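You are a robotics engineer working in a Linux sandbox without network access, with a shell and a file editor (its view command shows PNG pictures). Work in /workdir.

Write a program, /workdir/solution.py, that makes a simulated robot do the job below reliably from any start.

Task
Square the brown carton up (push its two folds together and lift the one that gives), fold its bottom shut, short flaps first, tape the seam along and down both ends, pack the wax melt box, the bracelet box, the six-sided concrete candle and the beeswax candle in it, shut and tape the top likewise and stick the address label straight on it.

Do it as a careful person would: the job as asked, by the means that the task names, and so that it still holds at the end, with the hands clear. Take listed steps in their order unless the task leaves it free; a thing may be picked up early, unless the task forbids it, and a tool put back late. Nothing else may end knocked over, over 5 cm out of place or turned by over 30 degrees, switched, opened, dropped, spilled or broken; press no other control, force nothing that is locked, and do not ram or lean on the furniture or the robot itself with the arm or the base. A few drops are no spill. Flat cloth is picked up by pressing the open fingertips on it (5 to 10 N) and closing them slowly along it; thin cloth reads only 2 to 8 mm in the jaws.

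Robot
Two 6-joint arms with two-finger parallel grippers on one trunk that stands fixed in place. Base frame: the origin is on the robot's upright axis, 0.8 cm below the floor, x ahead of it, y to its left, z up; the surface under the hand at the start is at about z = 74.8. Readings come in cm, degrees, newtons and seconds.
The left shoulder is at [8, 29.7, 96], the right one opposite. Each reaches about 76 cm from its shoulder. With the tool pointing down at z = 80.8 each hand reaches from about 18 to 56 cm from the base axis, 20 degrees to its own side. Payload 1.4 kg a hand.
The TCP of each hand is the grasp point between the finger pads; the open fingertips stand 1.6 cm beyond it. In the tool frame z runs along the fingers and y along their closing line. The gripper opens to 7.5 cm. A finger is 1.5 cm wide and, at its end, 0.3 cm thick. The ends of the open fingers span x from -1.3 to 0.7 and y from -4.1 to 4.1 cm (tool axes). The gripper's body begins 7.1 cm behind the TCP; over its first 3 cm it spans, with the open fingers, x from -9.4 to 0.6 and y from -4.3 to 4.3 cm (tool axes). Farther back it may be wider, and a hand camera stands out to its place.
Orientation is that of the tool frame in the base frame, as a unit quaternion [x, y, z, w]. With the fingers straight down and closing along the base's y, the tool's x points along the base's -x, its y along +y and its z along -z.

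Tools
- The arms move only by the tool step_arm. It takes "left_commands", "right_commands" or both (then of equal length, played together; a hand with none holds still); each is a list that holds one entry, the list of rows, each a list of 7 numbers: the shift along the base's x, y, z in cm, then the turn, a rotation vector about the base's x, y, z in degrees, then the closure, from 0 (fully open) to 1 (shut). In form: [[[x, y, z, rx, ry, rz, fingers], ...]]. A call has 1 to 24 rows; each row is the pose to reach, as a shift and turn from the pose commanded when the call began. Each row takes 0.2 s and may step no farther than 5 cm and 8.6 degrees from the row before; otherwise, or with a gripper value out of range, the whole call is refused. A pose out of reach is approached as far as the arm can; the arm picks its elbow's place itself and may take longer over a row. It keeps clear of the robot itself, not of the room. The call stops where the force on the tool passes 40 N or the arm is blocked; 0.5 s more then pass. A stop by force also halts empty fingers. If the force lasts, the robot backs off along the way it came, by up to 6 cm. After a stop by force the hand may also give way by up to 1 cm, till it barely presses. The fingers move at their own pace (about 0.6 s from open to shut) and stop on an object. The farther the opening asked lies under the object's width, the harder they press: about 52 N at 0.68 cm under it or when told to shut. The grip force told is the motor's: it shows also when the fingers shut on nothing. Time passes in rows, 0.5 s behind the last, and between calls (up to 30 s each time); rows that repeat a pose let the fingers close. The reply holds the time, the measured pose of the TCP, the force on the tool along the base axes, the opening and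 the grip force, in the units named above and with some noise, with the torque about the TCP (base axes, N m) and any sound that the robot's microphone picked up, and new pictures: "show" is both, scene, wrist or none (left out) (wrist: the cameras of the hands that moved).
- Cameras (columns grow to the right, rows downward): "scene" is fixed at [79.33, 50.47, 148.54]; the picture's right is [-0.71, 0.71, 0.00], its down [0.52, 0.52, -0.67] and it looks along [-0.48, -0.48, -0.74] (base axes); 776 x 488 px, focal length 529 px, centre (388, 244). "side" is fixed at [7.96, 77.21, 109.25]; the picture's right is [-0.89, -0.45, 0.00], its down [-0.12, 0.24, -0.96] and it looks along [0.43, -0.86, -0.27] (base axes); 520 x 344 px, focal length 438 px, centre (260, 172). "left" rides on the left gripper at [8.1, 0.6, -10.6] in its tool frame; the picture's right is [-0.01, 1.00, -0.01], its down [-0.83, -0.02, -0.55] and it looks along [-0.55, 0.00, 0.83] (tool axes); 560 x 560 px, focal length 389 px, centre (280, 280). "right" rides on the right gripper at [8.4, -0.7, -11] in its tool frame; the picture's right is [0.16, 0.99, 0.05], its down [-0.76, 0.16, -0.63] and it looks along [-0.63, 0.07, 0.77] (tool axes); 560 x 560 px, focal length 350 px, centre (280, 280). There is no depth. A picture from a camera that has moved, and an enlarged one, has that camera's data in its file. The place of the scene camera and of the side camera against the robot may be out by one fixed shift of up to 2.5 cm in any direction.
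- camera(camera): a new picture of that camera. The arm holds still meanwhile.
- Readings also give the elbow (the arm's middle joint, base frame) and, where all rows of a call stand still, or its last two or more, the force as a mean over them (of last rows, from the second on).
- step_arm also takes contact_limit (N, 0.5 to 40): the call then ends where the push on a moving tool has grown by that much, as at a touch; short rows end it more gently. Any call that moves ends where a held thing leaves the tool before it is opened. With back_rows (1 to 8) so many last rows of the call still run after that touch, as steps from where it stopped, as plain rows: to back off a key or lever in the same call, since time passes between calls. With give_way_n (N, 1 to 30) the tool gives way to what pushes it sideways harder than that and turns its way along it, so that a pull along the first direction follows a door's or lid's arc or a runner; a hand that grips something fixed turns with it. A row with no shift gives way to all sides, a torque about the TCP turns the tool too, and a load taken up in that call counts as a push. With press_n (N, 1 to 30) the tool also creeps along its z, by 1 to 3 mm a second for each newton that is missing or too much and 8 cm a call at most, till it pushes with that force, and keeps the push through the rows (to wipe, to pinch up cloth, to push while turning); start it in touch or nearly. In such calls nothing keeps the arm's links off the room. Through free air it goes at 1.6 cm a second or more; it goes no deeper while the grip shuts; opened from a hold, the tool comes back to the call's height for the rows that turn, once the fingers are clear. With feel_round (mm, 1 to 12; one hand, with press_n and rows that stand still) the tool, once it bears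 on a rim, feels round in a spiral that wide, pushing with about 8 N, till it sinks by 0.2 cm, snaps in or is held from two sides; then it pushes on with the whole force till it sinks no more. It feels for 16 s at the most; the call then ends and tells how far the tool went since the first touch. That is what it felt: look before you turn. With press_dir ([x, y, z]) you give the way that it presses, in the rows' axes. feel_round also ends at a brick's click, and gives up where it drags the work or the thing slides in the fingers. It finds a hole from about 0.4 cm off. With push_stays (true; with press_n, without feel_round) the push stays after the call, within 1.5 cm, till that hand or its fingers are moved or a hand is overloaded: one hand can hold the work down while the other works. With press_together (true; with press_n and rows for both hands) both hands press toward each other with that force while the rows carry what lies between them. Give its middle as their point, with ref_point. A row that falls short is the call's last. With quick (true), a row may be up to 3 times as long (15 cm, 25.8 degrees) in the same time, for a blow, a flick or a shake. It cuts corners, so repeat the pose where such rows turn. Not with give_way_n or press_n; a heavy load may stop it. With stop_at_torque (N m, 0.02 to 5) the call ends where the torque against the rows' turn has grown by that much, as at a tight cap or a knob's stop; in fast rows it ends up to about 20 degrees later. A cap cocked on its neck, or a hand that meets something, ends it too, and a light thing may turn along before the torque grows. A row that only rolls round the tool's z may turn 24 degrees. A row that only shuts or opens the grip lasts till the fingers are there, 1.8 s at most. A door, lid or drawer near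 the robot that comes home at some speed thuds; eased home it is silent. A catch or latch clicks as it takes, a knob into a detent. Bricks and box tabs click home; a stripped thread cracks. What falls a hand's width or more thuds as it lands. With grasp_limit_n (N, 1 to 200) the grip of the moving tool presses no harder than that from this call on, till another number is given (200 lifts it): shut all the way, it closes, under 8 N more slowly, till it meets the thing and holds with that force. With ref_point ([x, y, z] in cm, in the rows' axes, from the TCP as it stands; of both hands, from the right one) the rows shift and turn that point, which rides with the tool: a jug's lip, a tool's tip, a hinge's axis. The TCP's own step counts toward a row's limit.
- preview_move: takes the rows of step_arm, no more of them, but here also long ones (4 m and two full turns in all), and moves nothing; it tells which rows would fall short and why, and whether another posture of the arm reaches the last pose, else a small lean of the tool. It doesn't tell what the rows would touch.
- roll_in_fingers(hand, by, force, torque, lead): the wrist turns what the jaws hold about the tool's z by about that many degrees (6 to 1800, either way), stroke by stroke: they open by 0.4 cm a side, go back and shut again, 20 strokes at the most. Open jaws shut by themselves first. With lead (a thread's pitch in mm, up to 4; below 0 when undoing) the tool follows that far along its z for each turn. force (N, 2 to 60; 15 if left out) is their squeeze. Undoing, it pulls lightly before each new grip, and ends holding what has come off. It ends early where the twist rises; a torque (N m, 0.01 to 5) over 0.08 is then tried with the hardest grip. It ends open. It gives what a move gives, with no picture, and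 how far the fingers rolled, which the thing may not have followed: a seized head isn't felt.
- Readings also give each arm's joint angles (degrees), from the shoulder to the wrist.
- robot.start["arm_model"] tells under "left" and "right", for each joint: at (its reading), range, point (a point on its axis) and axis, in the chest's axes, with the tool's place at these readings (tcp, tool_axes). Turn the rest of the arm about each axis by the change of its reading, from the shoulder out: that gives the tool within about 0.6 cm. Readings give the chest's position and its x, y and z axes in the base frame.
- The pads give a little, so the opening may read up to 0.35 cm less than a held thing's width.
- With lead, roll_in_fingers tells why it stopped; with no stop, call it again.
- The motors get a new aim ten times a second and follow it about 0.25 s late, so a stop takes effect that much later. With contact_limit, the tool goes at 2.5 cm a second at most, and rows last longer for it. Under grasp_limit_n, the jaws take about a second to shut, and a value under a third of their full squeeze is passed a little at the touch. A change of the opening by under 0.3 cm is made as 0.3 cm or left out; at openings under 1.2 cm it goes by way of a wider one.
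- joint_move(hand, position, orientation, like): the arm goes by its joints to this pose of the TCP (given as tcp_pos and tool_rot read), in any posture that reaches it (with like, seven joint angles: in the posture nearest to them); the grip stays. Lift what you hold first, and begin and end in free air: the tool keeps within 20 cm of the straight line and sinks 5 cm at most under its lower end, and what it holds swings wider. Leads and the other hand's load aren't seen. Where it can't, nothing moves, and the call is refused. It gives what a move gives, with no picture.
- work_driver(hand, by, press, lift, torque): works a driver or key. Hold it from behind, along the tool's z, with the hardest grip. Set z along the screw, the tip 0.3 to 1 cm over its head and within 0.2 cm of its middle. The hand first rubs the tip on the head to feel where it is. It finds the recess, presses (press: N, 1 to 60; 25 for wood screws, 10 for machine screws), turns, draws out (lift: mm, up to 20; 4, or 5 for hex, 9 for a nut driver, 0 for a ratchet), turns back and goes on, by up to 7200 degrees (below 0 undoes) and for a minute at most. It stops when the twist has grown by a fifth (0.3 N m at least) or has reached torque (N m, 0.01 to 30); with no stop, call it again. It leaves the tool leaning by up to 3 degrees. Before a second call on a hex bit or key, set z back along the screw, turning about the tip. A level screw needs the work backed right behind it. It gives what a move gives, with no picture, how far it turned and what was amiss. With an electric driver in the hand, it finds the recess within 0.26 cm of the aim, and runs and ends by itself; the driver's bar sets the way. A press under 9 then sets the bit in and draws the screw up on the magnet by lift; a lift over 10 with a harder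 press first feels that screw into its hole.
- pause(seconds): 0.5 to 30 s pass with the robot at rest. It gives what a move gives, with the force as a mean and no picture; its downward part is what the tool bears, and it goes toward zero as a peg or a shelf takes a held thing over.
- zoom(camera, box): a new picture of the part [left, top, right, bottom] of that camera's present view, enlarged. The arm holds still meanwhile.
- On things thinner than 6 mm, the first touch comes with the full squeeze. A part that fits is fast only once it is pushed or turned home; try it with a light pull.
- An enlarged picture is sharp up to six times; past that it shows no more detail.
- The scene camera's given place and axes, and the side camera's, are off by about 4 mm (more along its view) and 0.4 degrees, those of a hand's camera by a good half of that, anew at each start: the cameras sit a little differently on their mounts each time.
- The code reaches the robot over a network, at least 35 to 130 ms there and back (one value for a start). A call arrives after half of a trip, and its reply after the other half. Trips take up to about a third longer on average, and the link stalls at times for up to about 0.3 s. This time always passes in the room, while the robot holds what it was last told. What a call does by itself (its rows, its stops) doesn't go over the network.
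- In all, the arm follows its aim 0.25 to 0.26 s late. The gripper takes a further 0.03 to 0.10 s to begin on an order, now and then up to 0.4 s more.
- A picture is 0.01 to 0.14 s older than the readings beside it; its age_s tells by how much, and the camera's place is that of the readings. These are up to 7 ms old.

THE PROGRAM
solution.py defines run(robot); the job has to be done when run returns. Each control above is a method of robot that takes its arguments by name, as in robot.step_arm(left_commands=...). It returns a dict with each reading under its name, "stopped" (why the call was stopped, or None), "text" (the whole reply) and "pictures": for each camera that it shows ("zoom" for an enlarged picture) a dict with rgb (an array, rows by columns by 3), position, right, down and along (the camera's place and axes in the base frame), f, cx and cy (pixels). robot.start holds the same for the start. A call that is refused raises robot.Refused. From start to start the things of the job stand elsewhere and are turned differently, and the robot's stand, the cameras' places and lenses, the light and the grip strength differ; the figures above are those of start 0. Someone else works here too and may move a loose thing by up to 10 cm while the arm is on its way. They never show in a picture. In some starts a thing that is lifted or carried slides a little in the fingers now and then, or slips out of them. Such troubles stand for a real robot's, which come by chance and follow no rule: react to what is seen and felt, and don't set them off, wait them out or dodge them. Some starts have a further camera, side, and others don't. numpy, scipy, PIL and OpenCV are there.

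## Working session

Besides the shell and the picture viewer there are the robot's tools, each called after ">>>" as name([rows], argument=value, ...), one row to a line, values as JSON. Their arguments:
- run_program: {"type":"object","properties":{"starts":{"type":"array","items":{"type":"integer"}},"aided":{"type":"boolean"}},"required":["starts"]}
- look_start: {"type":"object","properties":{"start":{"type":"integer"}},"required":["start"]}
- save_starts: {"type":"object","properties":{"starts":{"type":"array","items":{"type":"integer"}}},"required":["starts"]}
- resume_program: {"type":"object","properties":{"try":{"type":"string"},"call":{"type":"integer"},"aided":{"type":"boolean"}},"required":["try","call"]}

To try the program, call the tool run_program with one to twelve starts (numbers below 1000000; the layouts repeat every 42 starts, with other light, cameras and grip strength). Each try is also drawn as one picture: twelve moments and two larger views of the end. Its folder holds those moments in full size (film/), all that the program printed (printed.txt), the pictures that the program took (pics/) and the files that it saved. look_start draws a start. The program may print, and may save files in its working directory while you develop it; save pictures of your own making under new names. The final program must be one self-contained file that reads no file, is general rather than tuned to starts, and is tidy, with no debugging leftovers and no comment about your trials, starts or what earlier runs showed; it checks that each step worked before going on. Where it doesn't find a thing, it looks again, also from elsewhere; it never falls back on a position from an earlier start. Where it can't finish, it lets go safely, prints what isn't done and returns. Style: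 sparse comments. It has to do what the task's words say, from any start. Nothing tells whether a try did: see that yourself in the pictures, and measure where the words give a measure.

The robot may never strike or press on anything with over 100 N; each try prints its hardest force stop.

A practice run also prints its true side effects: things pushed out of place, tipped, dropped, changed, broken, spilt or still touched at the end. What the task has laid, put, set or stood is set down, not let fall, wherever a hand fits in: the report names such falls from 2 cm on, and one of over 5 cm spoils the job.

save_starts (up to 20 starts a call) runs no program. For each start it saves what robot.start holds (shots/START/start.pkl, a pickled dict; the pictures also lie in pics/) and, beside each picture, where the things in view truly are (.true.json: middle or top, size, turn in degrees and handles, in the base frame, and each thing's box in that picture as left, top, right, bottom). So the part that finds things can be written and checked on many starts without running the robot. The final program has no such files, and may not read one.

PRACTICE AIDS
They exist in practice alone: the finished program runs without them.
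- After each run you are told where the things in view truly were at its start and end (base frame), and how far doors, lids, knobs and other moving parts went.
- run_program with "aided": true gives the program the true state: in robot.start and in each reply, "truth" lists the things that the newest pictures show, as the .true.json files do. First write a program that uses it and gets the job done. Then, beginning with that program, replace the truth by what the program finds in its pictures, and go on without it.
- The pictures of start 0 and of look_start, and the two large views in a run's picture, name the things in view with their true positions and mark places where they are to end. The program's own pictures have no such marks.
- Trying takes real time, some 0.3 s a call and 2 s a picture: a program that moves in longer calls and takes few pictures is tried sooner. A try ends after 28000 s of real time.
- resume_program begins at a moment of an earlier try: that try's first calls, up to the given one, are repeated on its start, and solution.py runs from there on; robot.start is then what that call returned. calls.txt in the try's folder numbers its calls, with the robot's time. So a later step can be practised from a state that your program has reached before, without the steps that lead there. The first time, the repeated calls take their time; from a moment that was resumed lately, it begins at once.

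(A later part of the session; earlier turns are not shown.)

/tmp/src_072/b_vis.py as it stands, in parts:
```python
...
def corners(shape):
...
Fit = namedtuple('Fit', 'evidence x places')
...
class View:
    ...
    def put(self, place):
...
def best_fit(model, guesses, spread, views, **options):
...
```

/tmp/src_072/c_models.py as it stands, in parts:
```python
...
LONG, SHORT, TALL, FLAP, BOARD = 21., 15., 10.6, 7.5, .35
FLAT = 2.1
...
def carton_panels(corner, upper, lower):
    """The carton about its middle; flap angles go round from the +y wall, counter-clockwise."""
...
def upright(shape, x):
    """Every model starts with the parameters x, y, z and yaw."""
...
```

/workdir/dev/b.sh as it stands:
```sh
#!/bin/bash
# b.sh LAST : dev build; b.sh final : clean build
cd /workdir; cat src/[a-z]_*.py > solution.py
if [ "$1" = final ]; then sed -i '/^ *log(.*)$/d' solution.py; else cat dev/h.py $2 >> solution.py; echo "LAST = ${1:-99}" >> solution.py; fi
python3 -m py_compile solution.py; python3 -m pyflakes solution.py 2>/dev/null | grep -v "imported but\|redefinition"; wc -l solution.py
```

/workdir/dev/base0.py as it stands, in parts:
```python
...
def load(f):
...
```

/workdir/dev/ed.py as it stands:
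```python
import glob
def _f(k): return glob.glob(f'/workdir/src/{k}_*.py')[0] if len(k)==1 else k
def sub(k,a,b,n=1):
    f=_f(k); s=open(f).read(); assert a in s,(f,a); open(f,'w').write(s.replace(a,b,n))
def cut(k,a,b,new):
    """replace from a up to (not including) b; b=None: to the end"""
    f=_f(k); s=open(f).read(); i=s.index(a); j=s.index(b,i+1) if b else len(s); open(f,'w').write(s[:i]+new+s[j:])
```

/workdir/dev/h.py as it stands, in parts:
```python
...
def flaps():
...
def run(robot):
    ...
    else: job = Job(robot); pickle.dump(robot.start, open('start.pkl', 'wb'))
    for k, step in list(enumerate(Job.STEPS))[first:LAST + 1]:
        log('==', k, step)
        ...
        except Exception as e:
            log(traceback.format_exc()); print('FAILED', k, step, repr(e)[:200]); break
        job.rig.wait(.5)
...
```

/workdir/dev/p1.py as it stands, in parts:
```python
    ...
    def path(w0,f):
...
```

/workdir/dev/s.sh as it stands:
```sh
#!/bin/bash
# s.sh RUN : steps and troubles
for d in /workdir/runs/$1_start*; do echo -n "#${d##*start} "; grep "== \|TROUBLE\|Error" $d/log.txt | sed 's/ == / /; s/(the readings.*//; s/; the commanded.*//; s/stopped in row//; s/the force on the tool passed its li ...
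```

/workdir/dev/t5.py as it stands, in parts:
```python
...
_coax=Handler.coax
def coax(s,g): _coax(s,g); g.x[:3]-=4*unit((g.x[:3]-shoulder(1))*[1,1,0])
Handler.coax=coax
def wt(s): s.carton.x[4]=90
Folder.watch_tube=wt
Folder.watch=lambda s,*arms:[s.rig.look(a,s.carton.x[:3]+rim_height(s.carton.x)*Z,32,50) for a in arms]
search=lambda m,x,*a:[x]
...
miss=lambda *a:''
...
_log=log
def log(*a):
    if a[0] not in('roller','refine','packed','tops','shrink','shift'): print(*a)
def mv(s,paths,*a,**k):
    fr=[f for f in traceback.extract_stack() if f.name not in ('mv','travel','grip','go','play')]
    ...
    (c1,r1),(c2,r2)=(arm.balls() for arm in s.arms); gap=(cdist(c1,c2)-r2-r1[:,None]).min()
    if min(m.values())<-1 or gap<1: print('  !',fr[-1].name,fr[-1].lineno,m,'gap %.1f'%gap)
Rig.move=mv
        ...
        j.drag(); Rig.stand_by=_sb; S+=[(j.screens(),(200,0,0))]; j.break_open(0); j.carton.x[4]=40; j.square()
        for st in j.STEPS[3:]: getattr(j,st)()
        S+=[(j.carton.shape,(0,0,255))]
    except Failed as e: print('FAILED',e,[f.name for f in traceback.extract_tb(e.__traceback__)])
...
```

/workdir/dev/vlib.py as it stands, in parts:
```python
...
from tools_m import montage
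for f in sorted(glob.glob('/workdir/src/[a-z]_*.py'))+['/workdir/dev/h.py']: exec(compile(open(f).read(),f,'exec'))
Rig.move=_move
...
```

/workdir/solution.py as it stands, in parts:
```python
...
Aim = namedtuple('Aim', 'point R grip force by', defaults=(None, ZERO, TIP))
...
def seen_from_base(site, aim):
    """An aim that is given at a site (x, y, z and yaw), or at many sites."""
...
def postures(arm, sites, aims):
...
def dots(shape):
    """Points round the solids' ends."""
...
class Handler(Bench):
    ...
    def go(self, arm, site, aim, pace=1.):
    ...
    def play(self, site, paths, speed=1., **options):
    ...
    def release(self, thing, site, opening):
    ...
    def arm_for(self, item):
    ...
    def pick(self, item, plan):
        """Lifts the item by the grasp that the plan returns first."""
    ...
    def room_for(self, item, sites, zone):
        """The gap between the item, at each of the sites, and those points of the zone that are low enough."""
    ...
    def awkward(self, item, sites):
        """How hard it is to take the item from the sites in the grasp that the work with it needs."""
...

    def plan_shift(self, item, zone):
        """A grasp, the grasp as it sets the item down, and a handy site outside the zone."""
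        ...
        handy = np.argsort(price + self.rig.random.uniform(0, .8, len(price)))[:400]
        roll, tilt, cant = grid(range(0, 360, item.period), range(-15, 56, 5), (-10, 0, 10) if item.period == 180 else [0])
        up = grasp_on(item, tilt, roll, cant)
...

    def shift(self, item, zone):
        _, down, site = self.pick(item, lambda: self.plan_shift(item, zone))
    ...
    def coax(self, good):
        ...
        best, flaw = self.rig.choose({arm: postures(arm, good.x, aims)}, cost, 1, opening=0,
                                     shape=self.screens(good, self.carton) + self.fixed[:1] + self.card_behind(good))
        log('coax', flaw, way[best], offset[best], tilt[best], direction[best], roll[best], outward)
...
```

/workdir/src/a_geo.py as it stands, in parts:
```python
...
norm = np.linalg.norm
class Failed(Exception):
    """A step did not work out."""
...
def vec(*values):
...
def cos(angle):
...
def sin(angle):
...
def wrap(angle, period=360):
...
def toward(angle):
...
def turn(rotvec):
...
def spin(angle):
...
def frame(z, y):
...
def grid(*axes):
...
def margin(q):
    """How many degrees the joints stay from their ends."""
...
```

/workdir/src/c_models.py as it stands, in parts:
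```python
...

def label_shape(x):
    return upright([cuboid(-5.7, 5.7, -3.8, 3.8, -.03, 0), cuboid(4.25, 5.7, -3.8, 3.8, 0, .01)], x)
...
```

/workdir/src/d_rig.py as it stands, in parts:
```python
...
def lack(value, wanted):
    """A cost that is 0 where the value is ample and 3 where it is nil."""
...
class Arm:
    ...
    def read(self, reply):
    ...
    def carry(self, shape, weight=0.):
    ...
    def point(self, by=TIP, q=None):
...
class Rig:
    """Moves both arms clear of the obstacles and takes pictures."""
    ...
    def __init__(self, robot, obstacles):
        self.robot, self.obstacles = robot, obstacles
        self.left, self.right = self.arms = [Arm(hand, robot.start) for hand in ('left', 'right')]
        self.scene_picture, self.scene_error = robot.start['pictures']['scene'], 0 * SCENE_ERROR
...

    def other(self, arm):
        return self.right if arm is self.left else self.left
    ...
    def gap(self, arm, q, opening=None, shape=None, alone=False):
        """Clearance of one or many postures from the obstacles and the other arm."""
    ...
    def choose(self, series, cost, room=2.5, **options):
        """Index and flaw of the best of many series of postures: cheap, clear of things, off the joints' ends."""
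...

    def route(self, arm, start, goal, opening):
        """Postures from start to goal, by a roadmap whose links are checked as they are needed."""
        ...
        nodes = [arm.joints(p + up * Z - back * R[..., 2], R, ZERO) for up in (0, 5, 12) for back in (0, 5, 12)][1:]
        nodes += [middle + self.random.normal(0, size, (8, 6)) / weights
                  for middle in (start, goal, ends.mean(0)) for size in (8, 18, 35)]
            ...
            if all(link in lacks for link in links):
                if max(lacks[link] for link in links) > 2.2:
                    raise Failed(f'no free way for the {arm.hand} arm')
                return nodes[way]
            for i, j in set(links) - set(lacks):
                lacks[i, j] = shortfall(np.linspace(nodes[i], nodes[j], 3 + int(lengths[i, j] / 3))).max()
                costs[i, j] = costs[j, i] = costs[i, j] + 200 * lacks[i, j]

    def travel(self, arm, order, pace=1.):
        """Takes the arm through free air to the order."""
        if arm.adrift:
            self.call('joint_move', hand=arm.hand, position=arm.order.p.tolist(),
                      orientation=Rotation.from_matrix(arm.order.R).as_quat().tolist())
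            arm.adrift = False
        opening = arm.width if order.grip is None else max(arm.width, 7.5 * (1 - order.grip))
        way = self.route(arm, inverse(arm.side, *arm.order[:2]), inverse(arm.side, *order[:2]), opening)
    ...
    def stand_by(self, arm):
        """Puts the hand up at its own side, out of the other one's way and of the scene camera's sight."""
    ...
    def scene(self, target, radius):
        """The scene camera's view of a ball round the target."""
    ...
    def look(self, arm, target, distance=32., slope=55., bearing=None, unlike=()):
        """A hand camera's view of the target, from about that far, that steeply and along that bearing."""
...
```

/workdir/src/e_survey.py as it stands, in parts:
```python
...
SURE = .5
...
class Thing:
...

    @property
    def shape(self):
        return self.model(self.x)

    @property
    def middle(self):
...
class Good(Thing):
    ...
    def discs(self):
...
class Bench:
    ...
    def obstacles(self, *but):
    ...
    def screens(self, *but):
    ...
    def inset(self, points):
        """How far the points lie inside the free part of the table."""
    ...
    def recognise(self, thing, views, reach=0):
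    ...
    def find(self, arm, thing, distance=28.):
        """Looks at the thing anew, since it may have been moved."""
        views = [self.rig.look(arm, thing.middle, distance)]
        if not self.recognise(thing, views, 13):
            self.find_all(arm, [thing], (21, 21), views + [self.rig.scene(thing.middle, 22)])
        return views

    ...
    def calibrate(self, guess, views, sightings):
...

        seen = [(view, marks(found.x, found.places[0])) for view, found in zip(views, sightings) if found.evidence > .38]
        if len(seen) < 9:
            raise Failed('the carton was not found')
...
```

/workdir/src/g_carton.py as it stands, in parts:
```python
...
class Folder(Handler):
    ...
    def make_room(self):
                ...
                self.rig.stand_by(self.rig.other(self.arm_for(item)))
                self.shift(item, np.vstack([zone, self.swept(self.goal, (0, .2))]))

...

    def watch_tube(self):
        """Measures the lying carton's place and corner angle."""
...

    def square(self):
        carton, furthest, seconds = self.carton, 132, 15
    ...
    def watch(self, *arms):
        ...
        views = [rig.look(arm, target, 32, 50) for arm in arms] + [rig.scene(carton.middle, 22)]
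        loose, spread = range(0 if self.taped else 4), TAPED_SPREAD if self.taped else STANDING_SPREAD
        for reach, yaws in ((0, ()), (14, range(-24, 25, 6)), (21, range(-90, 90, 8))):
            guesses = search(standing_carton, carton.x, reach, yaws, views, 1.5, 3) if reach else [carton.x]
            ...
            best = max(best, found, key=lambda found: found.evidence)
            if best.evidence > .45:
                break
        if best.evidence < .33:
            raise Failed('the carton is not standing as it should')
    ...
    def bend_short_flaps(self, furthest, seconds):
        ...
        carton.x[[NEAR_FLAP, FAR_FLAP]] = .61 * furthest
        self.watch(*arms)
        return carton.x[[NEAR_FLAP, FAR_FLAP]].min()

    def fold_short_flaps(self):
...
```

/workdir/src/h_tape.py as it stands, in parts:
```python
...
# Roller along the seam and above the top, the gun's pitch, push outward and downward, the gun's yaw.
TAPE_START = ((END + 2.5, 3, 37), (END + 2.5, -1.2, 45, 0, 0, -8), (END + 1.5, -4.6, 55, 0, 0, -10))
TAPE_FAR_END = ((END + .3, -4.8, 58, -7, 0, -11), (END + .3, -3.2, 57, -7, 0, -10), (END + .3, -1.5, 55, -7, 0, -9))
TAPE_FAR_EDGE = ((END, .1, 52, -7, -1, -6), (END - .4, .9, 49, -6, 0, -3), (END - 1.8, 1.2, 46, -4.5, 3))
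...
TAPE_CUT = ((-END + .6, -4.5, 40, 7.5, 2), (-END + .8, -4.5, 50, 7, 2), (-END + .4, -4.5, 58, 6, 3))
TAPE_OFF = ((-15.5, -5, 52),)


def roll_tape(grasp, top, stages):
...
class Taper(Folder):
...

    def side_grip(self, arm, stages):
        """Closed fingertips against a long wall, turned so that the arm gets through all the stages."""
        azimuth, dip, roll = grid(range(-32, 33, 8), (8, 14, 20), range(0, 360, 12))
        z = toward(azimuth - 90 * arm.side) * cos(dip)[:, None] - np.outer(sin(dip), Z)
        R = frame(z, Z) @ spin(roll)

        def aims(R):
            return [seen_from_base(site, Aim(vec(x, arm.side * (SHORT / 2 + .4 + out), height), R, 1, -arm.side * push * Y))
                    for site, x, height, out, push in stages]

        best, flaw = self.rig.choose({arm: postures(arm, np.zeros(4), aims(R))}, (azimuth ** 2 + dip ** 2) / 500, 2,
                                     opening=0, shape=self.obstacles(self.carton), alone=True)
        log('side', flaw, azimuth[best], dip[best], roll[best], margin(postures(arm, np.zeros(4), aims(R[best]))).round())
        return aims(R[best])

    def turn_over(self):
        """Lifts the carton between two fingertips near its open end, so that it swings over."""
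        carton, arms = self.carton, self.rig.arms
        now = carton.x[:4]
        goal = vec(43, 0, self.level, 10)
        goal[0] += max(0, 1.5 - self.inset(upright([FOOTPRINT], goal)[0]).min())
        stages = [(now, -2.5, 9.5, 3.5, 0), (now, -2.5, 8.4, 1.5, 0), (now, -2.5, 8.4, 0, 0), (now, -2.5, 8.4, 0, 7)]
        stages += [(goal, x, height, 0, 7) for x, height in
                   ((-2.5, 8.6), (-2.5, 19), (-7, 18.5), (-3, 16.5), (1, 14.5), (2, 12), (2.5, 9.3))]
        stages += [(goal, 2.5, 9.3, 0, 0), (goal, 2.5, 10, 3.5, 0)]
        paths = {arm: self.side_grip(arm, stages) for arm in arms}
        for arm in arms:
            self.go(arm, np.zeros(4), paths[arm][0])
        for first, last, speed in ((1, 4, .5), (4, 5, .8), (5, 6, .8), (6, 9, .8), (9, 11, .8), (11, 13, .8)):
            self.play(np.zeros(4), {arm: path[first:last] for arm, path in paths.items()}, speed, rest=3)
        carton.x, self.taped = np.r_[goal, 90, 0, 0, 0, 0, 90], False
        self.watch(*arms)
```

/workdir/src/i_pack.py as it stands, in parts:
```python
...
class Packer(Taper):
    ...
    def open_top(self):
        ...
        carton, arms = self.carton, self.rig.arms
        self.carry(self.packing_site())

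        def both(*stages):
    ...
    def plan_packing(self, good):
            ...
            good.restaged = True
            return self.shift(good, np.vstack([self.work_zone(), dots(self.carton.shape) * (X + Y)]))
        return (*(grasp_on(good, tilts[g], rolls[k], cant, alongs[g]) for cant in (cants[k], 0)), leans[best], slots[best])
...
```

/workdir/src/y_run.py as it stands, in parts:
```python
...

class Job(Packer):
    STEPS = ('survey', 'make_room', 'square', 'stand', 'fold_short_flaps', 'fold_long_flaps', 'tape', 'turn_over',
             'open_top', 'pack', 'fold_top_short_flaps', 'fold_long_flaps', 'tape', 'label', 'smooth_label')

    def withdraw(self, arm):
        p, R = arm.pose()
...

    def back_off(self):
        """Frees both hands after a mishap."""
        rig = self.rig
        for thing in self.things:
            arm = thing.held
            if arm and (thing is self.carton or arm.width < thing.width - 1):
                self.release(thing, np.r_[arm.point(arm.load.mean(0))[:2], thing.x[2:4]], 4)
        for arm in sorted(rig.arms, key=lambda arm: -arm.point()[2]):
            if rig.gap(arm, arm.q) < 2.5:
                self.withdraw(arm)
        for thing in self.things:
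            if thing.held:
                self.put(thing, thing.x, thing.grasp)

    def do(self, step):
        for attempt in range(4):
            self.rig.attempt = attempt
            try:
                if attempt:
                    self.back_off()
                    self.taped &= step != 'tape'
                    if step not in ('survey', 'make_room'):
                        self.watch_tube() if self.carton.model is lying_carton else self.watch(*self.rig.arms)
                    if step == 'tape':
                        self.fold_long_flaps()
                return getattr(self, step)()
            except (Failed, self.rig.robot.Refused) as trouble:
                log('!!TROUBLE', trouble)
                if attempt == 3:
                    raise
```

```bash
cd /workdir; cat > /tmp/e.py <<'E'
exec(open('/workdir/dev/ed.py').read())
sub('c',"def label_shape(x):",'''def tumbled(points, pitch):
    """Points about the middle of the walls, when the carton has rolled by the pitch from standing bottom up."""
    return points @ turn(-pitch * Y) + np.interp(abs(pitch), (0, 90, 180), (TALL / 2 + FLAP, LONG / 2 + BOARD, TALL / 2 + BOARD)) * Z


def tumbling_carton(x):
    return upright([tumbled(solid, x[4]) for solid in carton_panels(90, [90] * 4, [0] * 4)], x)


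def label_shape(x):''')
cut('g',"    def watch_tube(self):","    def square(self):",'''    def watch_angle(self, slack, *angles):
        """Measures the place of the lying or tumbling carton and its angle, trying the likelier ones first."""
        carton = self.carton
        views = [self.rig.look(arm, carton.middle, 36, 45) for arm in self.rig.arms] + [self.rig.scene(carton.middle, 24)]
        best = Fit(0, None, None)
        for options, yaws in zip((*angles, np.hstack(angles)), (*[range(-18, 19, 6)] * 2, range(-90, 90, 9))):
            guesses = [x for angle in np.unique(options)
                       for x in search(carton.model, np.r_[carton.x[:4], angle], 13, yaws, views, 1.5, 1)]
            found = best_fit(carton.model, guesses, (1.5, 1.5, 0, 5, slack), views, window=1.5)
            log('tube', round(found.evidence, 2), found.x, miss(carton, found.x), flaps())
            best = max(best, found, key=lambda found: found.evidence)
            if best.evidence > SURE:
                break
        if best.evidence < .35:
            raise Failed('the carton is not where it was left')
        carton.x = best.x

    def watch_tube(self):
        self.watch_angle(8, np.maximum(self.carton.x[4] + vec(-10, 0, 10), FLAT), np.arange(FLAT, 110, 10))

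''')
sub('g',"""        loose, spread = range(0 if self.taped else 4), TAPED_SPREAD if self.taped else STANDING_SPREAD
""","""        loose, spread, enough = ((), TAPED_SPREAD, .32) if self.taped else (range(4), STANDING_SPREAD, .4)
""")
sub('g',"""            if best.evidence > .45:
                break
        if best.evidence < .33:""","""            if best.evidence > enough + .07:
                break
        if best.evidence < enough:""")
cut('h',"    def side_grip",None,'''    def side_grip(self, arm, stages):
        """A corner of the closed fingertips against a long wall, so turned that the arm gets through all the stages."""
        azimuth, dip, roll = grid(range(-40, 41, 8), (8, 14, 20), range(0, 360, 12))
        z = toward(azimuth - 90 * arm.side) * cos(dip)[:, None] - np.outer(sin(dip), Z)
        R = frame(z, Z) @ spin(roll)

        def aims(R):
            return [seen_from_base(site, Aim(vec(x, arm.side * (SHORT / 2 + .5 + out), height),
                                             turn(arm.side * twist * Y) @ R, 1, -arm.side * push * Y))
                    for site, x, height, out, push, twist in stages]

        cost = (azimuth ** 2 + dip ** 2) / 800 + lack(abs(R[:, 1, 0]), .35)
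        best, flaw = self.rig.choose({arm: postures(arm, np.zeros(4), aims(R))}, cost, 2,
                                     opening=0, shape=self.obstacles(self.carton), alone=True)
        log('side', flaw, azimuth[best], dip[best], roll[best], R[best, 1], margin(postures(arm, np.zeros(4), aims(R[best]))).round())
        return aims(R[best])

    def swing_over(self):
        """Lifts the carton between two fingertips near its open end; twisting them lets it swing freely."""
        carton, arms = self.carton, self.rig.arms
        if carton.x[4] < 0:
            raise Failed('the carton has rolled the wrong way')
        now, (x, _, z) = carton.x[:4], tumbled(PIVOT, carton.x[4])
        goal = vec(43, 0, self.level, 10)
        goal[0] += max(0, 1.5 - self.inset(upright([FOOTPRINT], goal)[0]).min())
        legs = [[(now, x, z + 1.1, 3.5, 0, 0)],
                [(now, x, z, 1.5, 0, 0), (now, x, z, 0, 0, 0), (now, x, z, 0, 7, 0)],
                [(goal, x, z + .2, 0, 7, 0)],
                [(goal, x, 20, 0, 6, twist) for twist in (0, *(8, -8) * 4, 0)],
                [(goal, *place, 0, 7, 0) for place in ((-7, 19.5), (-3, 17), (1, 15))],
                [(goal, *place, 0, 7, 0) for place in ((2.5, 12), (3.5, 9.3))],
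                [(goal, 3.5, 9.3, 0, 0, 0), (goal, 3.5, 10, 3.5, 0, 0)]]
        paths = {arm: self.side_grip(arm, sum(legs, [])) for arm in arms}
        for arm in arms:
            self.go(arm, np.zeros(4), paths[arm].pop(0))
        for leg in legs[1:]:
            self.play(np.zeros(4), {arm: [path.pop(0) for _ in leg] for arm, path in paths.items()}, .7, rest=3)
        carton.x = np.r_[goal, 180]

    def watch_tumbling(self):
        self.watch_angle(0, self.carton.x[4:], (-90, 0, 90, 180))

    def turn_over(self):
        carton = self.carton
        if carton.model is standing_carton:
            carton.model, carton.x, self.taped = tumbling_carton, np.r_[carton.x[:4], 0], False
        if carton.x[4] != 180:
            self.swing_over()
            self.watch_tumbling()
        if carton.x[4] != 180:
            raise Failed('the carton does not swing over')
        carton.model, carton.x = standing_carton, np.r_[carton.x[:4], 90, 0, 0, 0, 0, 90]
''')
sub('h',"TAPE_OFF = ((-15.5, -5, 52),)\n","TAPE_OFF = ((-15.5, -5, 52),)\nPIVOT = vec(-3.5, 0, .9 - TALL / 2)\n")
sub('h',"(END + 1.5, -4.6, 55, 0, 0, -10))","(END + 1.8, -4.8, 55, 0, 0, -14))")
sub('h',"((END + .3, -4.8, 58, -7, 0, -11), (END + .3, -3.2, 57, -7, 0, -10),","((END + .5, -5, 58, -7, 0, -15), (END + .4, -3.2, 57, -7, 0, -13),")
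sub('i',"""        self.carry(self.packing_site())
""","""        self.watch(*arms)
        self.carry(self.packing_site())
""")
sub('e',"views = [self.rig.look(arm, thing.middle, distance)]\n        if not self.recognise(thing, views, 13):\n            self.find_all(arm, [thing], (21, 21), views + [self.rig.scene(thing.middle, 22)])\n        return views",
 "views = [self.rig.look(arm, thing.middle, distance), self.rig.scene(thing.middle, 24)]\n        if not self.recognise(thing, views, 13):\n            self.find_all(arm, [thing], (21, 21), views)\n        return views[:1]")
sub('e',"if found.evidence > .38]\n        if len(seen) < 9:","if found.evidence > .35]\n        if len(seen) < 8:")
cut('y',"    def back_off",None,'''    def back_off(self):
        """Frees both hands after a mishap."""
        rig = self.rig
        for thing in self.things:
            arm = thing.held
            if arm and (thing is self.carton or arm.width < thing.width - 1):
                carried = arm.point(arm.load.mean(0)) - corners(thing.shape).mean(0)
                self.release(thing, thing.x[:4] + np.r_[carried[:2], 0, 0], 4)
        for arm in sorted(rig.arms, key=lambda arm: -arm.point()[2]):
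            if rig.gap(arm, arm.q) < 2.5:
                self.withdraw(arm)
        for thing in self.things:
            if thing.held:
                self.put(thing, thing.x, thing.grasp)

    def recover(self, step):
        self.back_off()
        if step in ('survey', 'make_room'):
            return
        if self.carton.model is lying_carton:
            return self.watch_tube()
        if self.carton.model is tumbling_carton:
            return self.watch_tumbling()
        self.taped &= step != 'tape'
        self.watch(*self.rig.arms)
        if step == 'tape':
            self.fold_long_flaps()

    def do(self, step):
        for attempt in range(ATTEMPTS):
            self.rig.attempt = min(attempt, 3)
            try:
                if attempt:
                    self.recover(step)
                return getattr(self, step)()
            except (Failed, self.rig.robot.Refused) as trouble:
                log('!!TROUBLE', trouble)
                if attempt == ATTEMPTS - 1:
                    raise
''')
sub('y',"class Job(Packer):","ATTEMPTS = 6\n\n\nclass Job(Packer):")
sub('/workdir/dev/t5.py',"Folder.watch_tube=wt","Folder.watch_tube=wt; Folder.watch_angle=lambda *a:None; Rig.scene=lambda *a:None")
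sub('/workdir/dev/t5.py',"if min(m.values())<-1 or gap<1:","if min(m.values())<-1 or gap<1 and fr[-1].name not in('tape','roll'):")
E
python3 /tmp/e.py; python3 dev/t5.py 4 12 16 9 2>&1 | grep  "^side\|!\|FAIL\|rror\|File" | cut -c1-200
```

```text
side 0.006600976500559714 -8.0 14.0 216.0 [ 0.25  0.11 -0.96] [10. 14. 17. 17. 15. 14. 12. 17. 12. 17. 12. 17. 12. 17. 14. 16. 14. 13. 13. 13. 13. 11.]
side 0.1872147822758907 -24.0 20.0 276.0 [-0.27  0.44  0.86] [13. 15. 15. 15. 15. 22. 16. 26. 16. 26. 16. 26. 16. 26. 22. 14. 20. 26. 26. 26. 26. 23.]
side 0.0 -8.0 14.0 228.0 [ 0.27  0.06 -0.96] [10. 14. 17. 17. 14. 14. 11. 16. 11. 16. 11. 16. 11. 16. 14. 15. 13. 12. 12. 12. 12. 10.]
side 0.0 -32.0 20.0 348.0 [0.46 0.39 0.8 ] [15. 15. 15. 15. 15. 19. 14. 25. 14. 25. 14. 25. 14. 25. 19. 11. 18. 27. 30. 30. 30. 26.]
FAILED no free way for the left arm ['<module>', 'pack', 'pack_one', 'go', 'travel', 'route']
side 0.005136756047499497 -8.0 20.0 228.0 [ 0.34  0.12 -0.93] [10. 13. 16. 16. 20. 20. 17. 23. 17. 23. 17. 23. 17. 23. 20. 21. 20. 19. 18. 18. 18. 17.]
side 0.09553131383450342 -24.0 20.0 276.0 [-0.27  0.44  0.86] [11. 15. 15. 15. 15. 24. 17. 27. 17. 27. 17. 27. 17. 27. 24. 16. 22. 27. 27. 27. 27. 23.]
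side 0.0 -8.0 20.0 228.0 [ 0.34  0.12 -0.93] [12. 15. 18. 18. 16. 16. 13. 19. 13. 19. 13. 19. 13. 19. 16. 17. 16. 15. 15. 15. 15. 13.]
side 0.0 -32.0 20.0 336.0 [0.37 0.48 0.8 ] [15. 15. 16. 16. 14. 20. 14. 26. 14. 26. 14. 26. 14. 26. 20. 11. 18. 27. 30. 31. 31. 27.]
```

```bash
cd /workdir; python3 - <<'E'
exec(open('/workdir/dev/ed.py').read())
sub('d',"def route(self, arm, start, goal, opening):","def route(self, arm, start, goal, opening, count=8):")
sub('d',"size, (8, 6))","size, (count, 6))")
sub('d',"""                if max(lacks[link] for link in links) > 2.2:
                    raise Failed(f'no free way for the {arm.hand} arm')
                return nodes[way]
""","""                break
""")
sub('d',"""                costs[i, j] = costs[j, i] = costs[i, j] + 200 * lacks[i, j]
""","""                costs[i, j] = costs[j, i] = costs[i, j] + 200 * lacks[i, j]
        worst = max(lacks[link] for link in links)
        log(*['tight route', worst, tight, count] * int(worst > .7))
        if worst > .7 and count < 40:
            return self.route(arm, start, goal, opening, count + 16)
        if worst > 2.2:
            raise Failed(f'no free way for the {arm.hand} arm')
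        return nodes[way]
""")
sub('/workdir/dev/h.py',"def log(*a):\n","def log(*a):\n    if not a: return\n")
sub('/workdir/dev/t5.py',"if a[0] not in","if a and a[0] not in")
E
python3 dev/t5.py 12 3 6 7 15 19 2>&1 | grep  "^##\|tight\|!\|FAIL\|rror\|File\|^[0-9]" | cut -c1-200
```

```text
## 12 [  50.82   17.15   73.75 -124.32    2.1 ]
tight route 0.7629989180713324 [0.96 3.68] 8
11 853
## 3 [ 47.37  -0.43  75.11 -70.92   2.1 ]
11 904
## 6 [ 53.25  17.78  74.29 -99.9    2.1 ]
10 866
## 7 [ 41.45  -6.46  73.41 -97.11   2.1 ]
14 897
## 15 [ 51.49  15.08  73.81 -73.01   2.1 ]
11 832
## 19 [  44.25    4.12   73.65 -123.09    2.1 ]
12 861
```

```bash
cd /workdir; cat > /tmp/e.py <<'E'
exec(open('/workdir/dev/ed.py').read())
cut('f',"    def plan_shift","        roll, tilt, cant = grid",'''    def neighbours(self, item):
        return self.screens(item, self.carton) if self.carton.model is lying_carton else self.screens(item)

    def plan_shift(self, item, sites, price):
        """A grasp, the grasp as it sets the item down, and the best of the sites."""
        arm, others = self.arm_for(item), self.neighbours(item)
        centres = seen_from_base(sites[:, None], Aim(item.discs, np.eye(3))).point
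        price = (price + 2 * lack(self.room_for(item, sites, dots(others) * (X + Y)), 5)
                 + 4 * lack((self.inset(centres) - item.discs[:, 2]).min(1), 2))
        handy = np.argsort(price + self.rig.random.uniform(0, .8, len(price)))[:400]
''')
cut('f',"    def shift(self","    def coax",'''    def shift(self, item, sites, price):
        _, down, site = self.pick(item, lambda: self.plan_shift(item, sites, price))
        self.put(item, site, down)

    def set_aside(self, item, zone):
        """Moves the item to a handy place outside the zone."""
        sites = np.stack(grid(range(22, 68, 2), item.side * np.arange(10, 70, 2), [self.level + item.foot], range(0, 360, 15)), -1)
        self.shift(item, sites, 2 * lack(self.room_for(item, sites, zone), 3) + self.awkward(item, sites) / 2)

''')
sub('f',"shape=self.screens(good, self.carton) + self.fixed[:1]","shape=self.neighbours(good) + self.fixed[:1]")
sub('g',"self.shift(item, np.vstack","self.set_aside(item, np.vstack")
sub('i',"self.shift(good, np.vstack","self.set_aside(good, np.vstack")
sub('h',"    def side_grip",'''    def put_gun_back(self):
        """As near to where it lay at first as the carton allows."""
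        def distance(sites):
            return norm(wrap(sites - self.gun_home) / vec(3, 3, 1, 20), axis=-1)

        self.rig.stand_by(self.left)
        if distance(self.gun.x[:4]) > 1:
            sites = self.gun_home + np.stack(grid(range(-12, 13), range(-20, 5), [0], range(-30, 31, 10)), -1)
            room = self.room_for(self.gun, sites, dots(self.neighbours(self.gun)) * (X + Y))
            self.shift(self.gun, sites, np.sqrt(distance(sites)) + 3 * lack(room, 1.5))
        self.rig.stand_by(self.right)

    def side_grip''')
cut('y',"    STEPS = (","    def withdraw",'''    STEPS = (('survey', 'finding the things'),
             ('make_room', 'making room for the carton'),
             ('square', 'squaring the carton'),
             ('stand', 'standing it bottom up'),
             ('fold_short_flaps', 'folding the short bottom flaps'),
             ('fold_long_flaps', 'folding the long bottom flaps'),
             ('tape', 'taping the bottom'),
             ('turn_over', 'turning the carton over'),
             ('open_top', 'opening its top'),
             ('pack', 'packing the goods'),
             ('fold_top_short_flaps', 'folding the short top flaps'),
             ('fold_long_flaps', 'folding the long top flaps'),
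             ('tape', 'taping the top'),
             ('label', 'sticking the label on'),
             ('smooth_label', 'smoothing the label down'),
             ('put_gun_back', 'putting the tape gun back'))

''')
sub('y',"except (Failed, self.rig.robot.Refused) as trouble:","except self.rig.troubles as trouble:")
sub('d',"        self.robot, self.obstacles = robot, obstacles\n","        self.robot, self.obstacles = robot, obstacles\n")
sub('d',"    def other(self, arm):",'''    @property
    def troubles(self):
        return Failed, ValueError, self.robot.Refused

    def other(self, arm):''')
open(_f('y'),'a').write('''
    def give_up(self):
        for action in (self.back_off, *(partial(self.rig.stand_by, arm) for arm in self.rig.arms)):
            try:
                action()
            except self.rig.troubles as trouble:
                print('The hands may not be clear:', trouble)


def run(robot):
    job = Job(robot)
    for done, (step, _) in enumerate(job.STEPS):
        try:
            job.do(step)
        except job.rig.troubles as trouble:
            job.give_up()
            print(f'Stopped because {trouble}. Not done:', ', '.join(words for _, words in job.STEPS[done:]))
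            return
    print('The carton is packed, taped and labelled.')
''')
sub('/workdir/dev/h.py',"for k, step in list","for k, (step, _) in list")
sub('/workdir/dev/h.py',"repr(e)[:200]); break","repr(e)[:200]); job.give_up(); break")
sub('/workdir/dev/t5.py',"for st in j.STEPS","for st,_ in j.STEPS")
sub('/workdir/dev/t5.py',"        S+=[(j.carton.shape,(0,0,255))]","        S+=[(j.carton.shape+j.gun.shape,(0,0,255))]; print('## gun',wrap(j.gun.x[:4]-j.gun_home))")
E
python3 /tmp/e.py; python3 dev/t5.py 12 3 6 7 15 19 4 9 16 2>&1 | grep  "^## gun\|tight\|!\|FAIL\|rror\|File" | cut -c1-200
```

```text
tight route 0.7629989180713324 [0.96 3.68] 8
## gun [ 4. -2.  0.  0.]
## gun [0. 0. 0. 0.]
## gun [  1.  -2.   0. -20.]
## gun [0. 0. 0. 0.]
## gun [-2. -1.  0.  0.]
## gun [ -2.   0.   0. -10.]
## gun [0. 0. 0. 0.]
## gun [0. 0. 0. 0.]
## gun [0. 0. 0. 0.]
```

View /workdir/view/a.png

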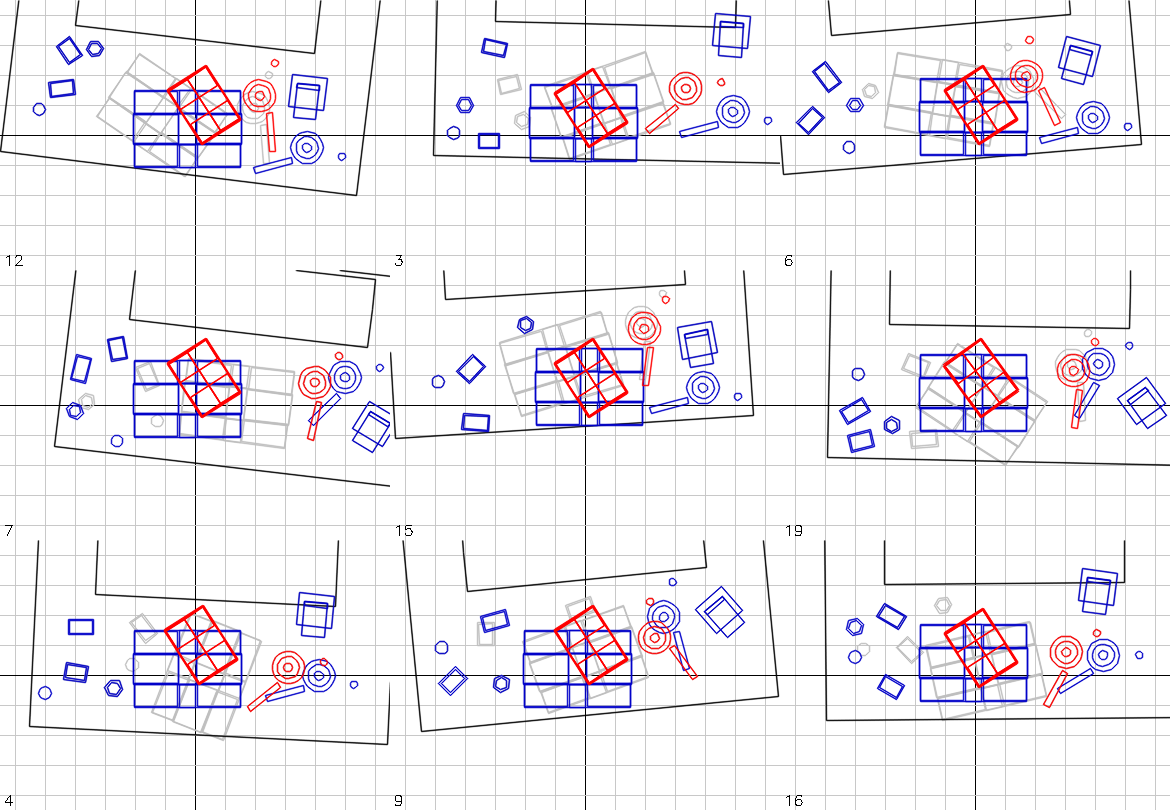

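```bash
cd /workdir; dev/b.sh; cat > dev/s2.sh <<'E'
#!/bin/bash
/workdir/dev/s.sh $1 | sed 's/ [0-9]*:[0-9]*@[0-9]*s\( [0-9]*:[0-9]*@[0-9]*s\)*\( [0-9]*:[0-9]*@[0-9]*s\)/\2/g; s/!!TROUBLE *//g'
E
chmod +x dev/s2.sh; free -m | head -2
```

```text
2265 solution.py
               total        used        free      shared  buff/cache   available
Mem:            3984         336        3383          13         505        3648
```

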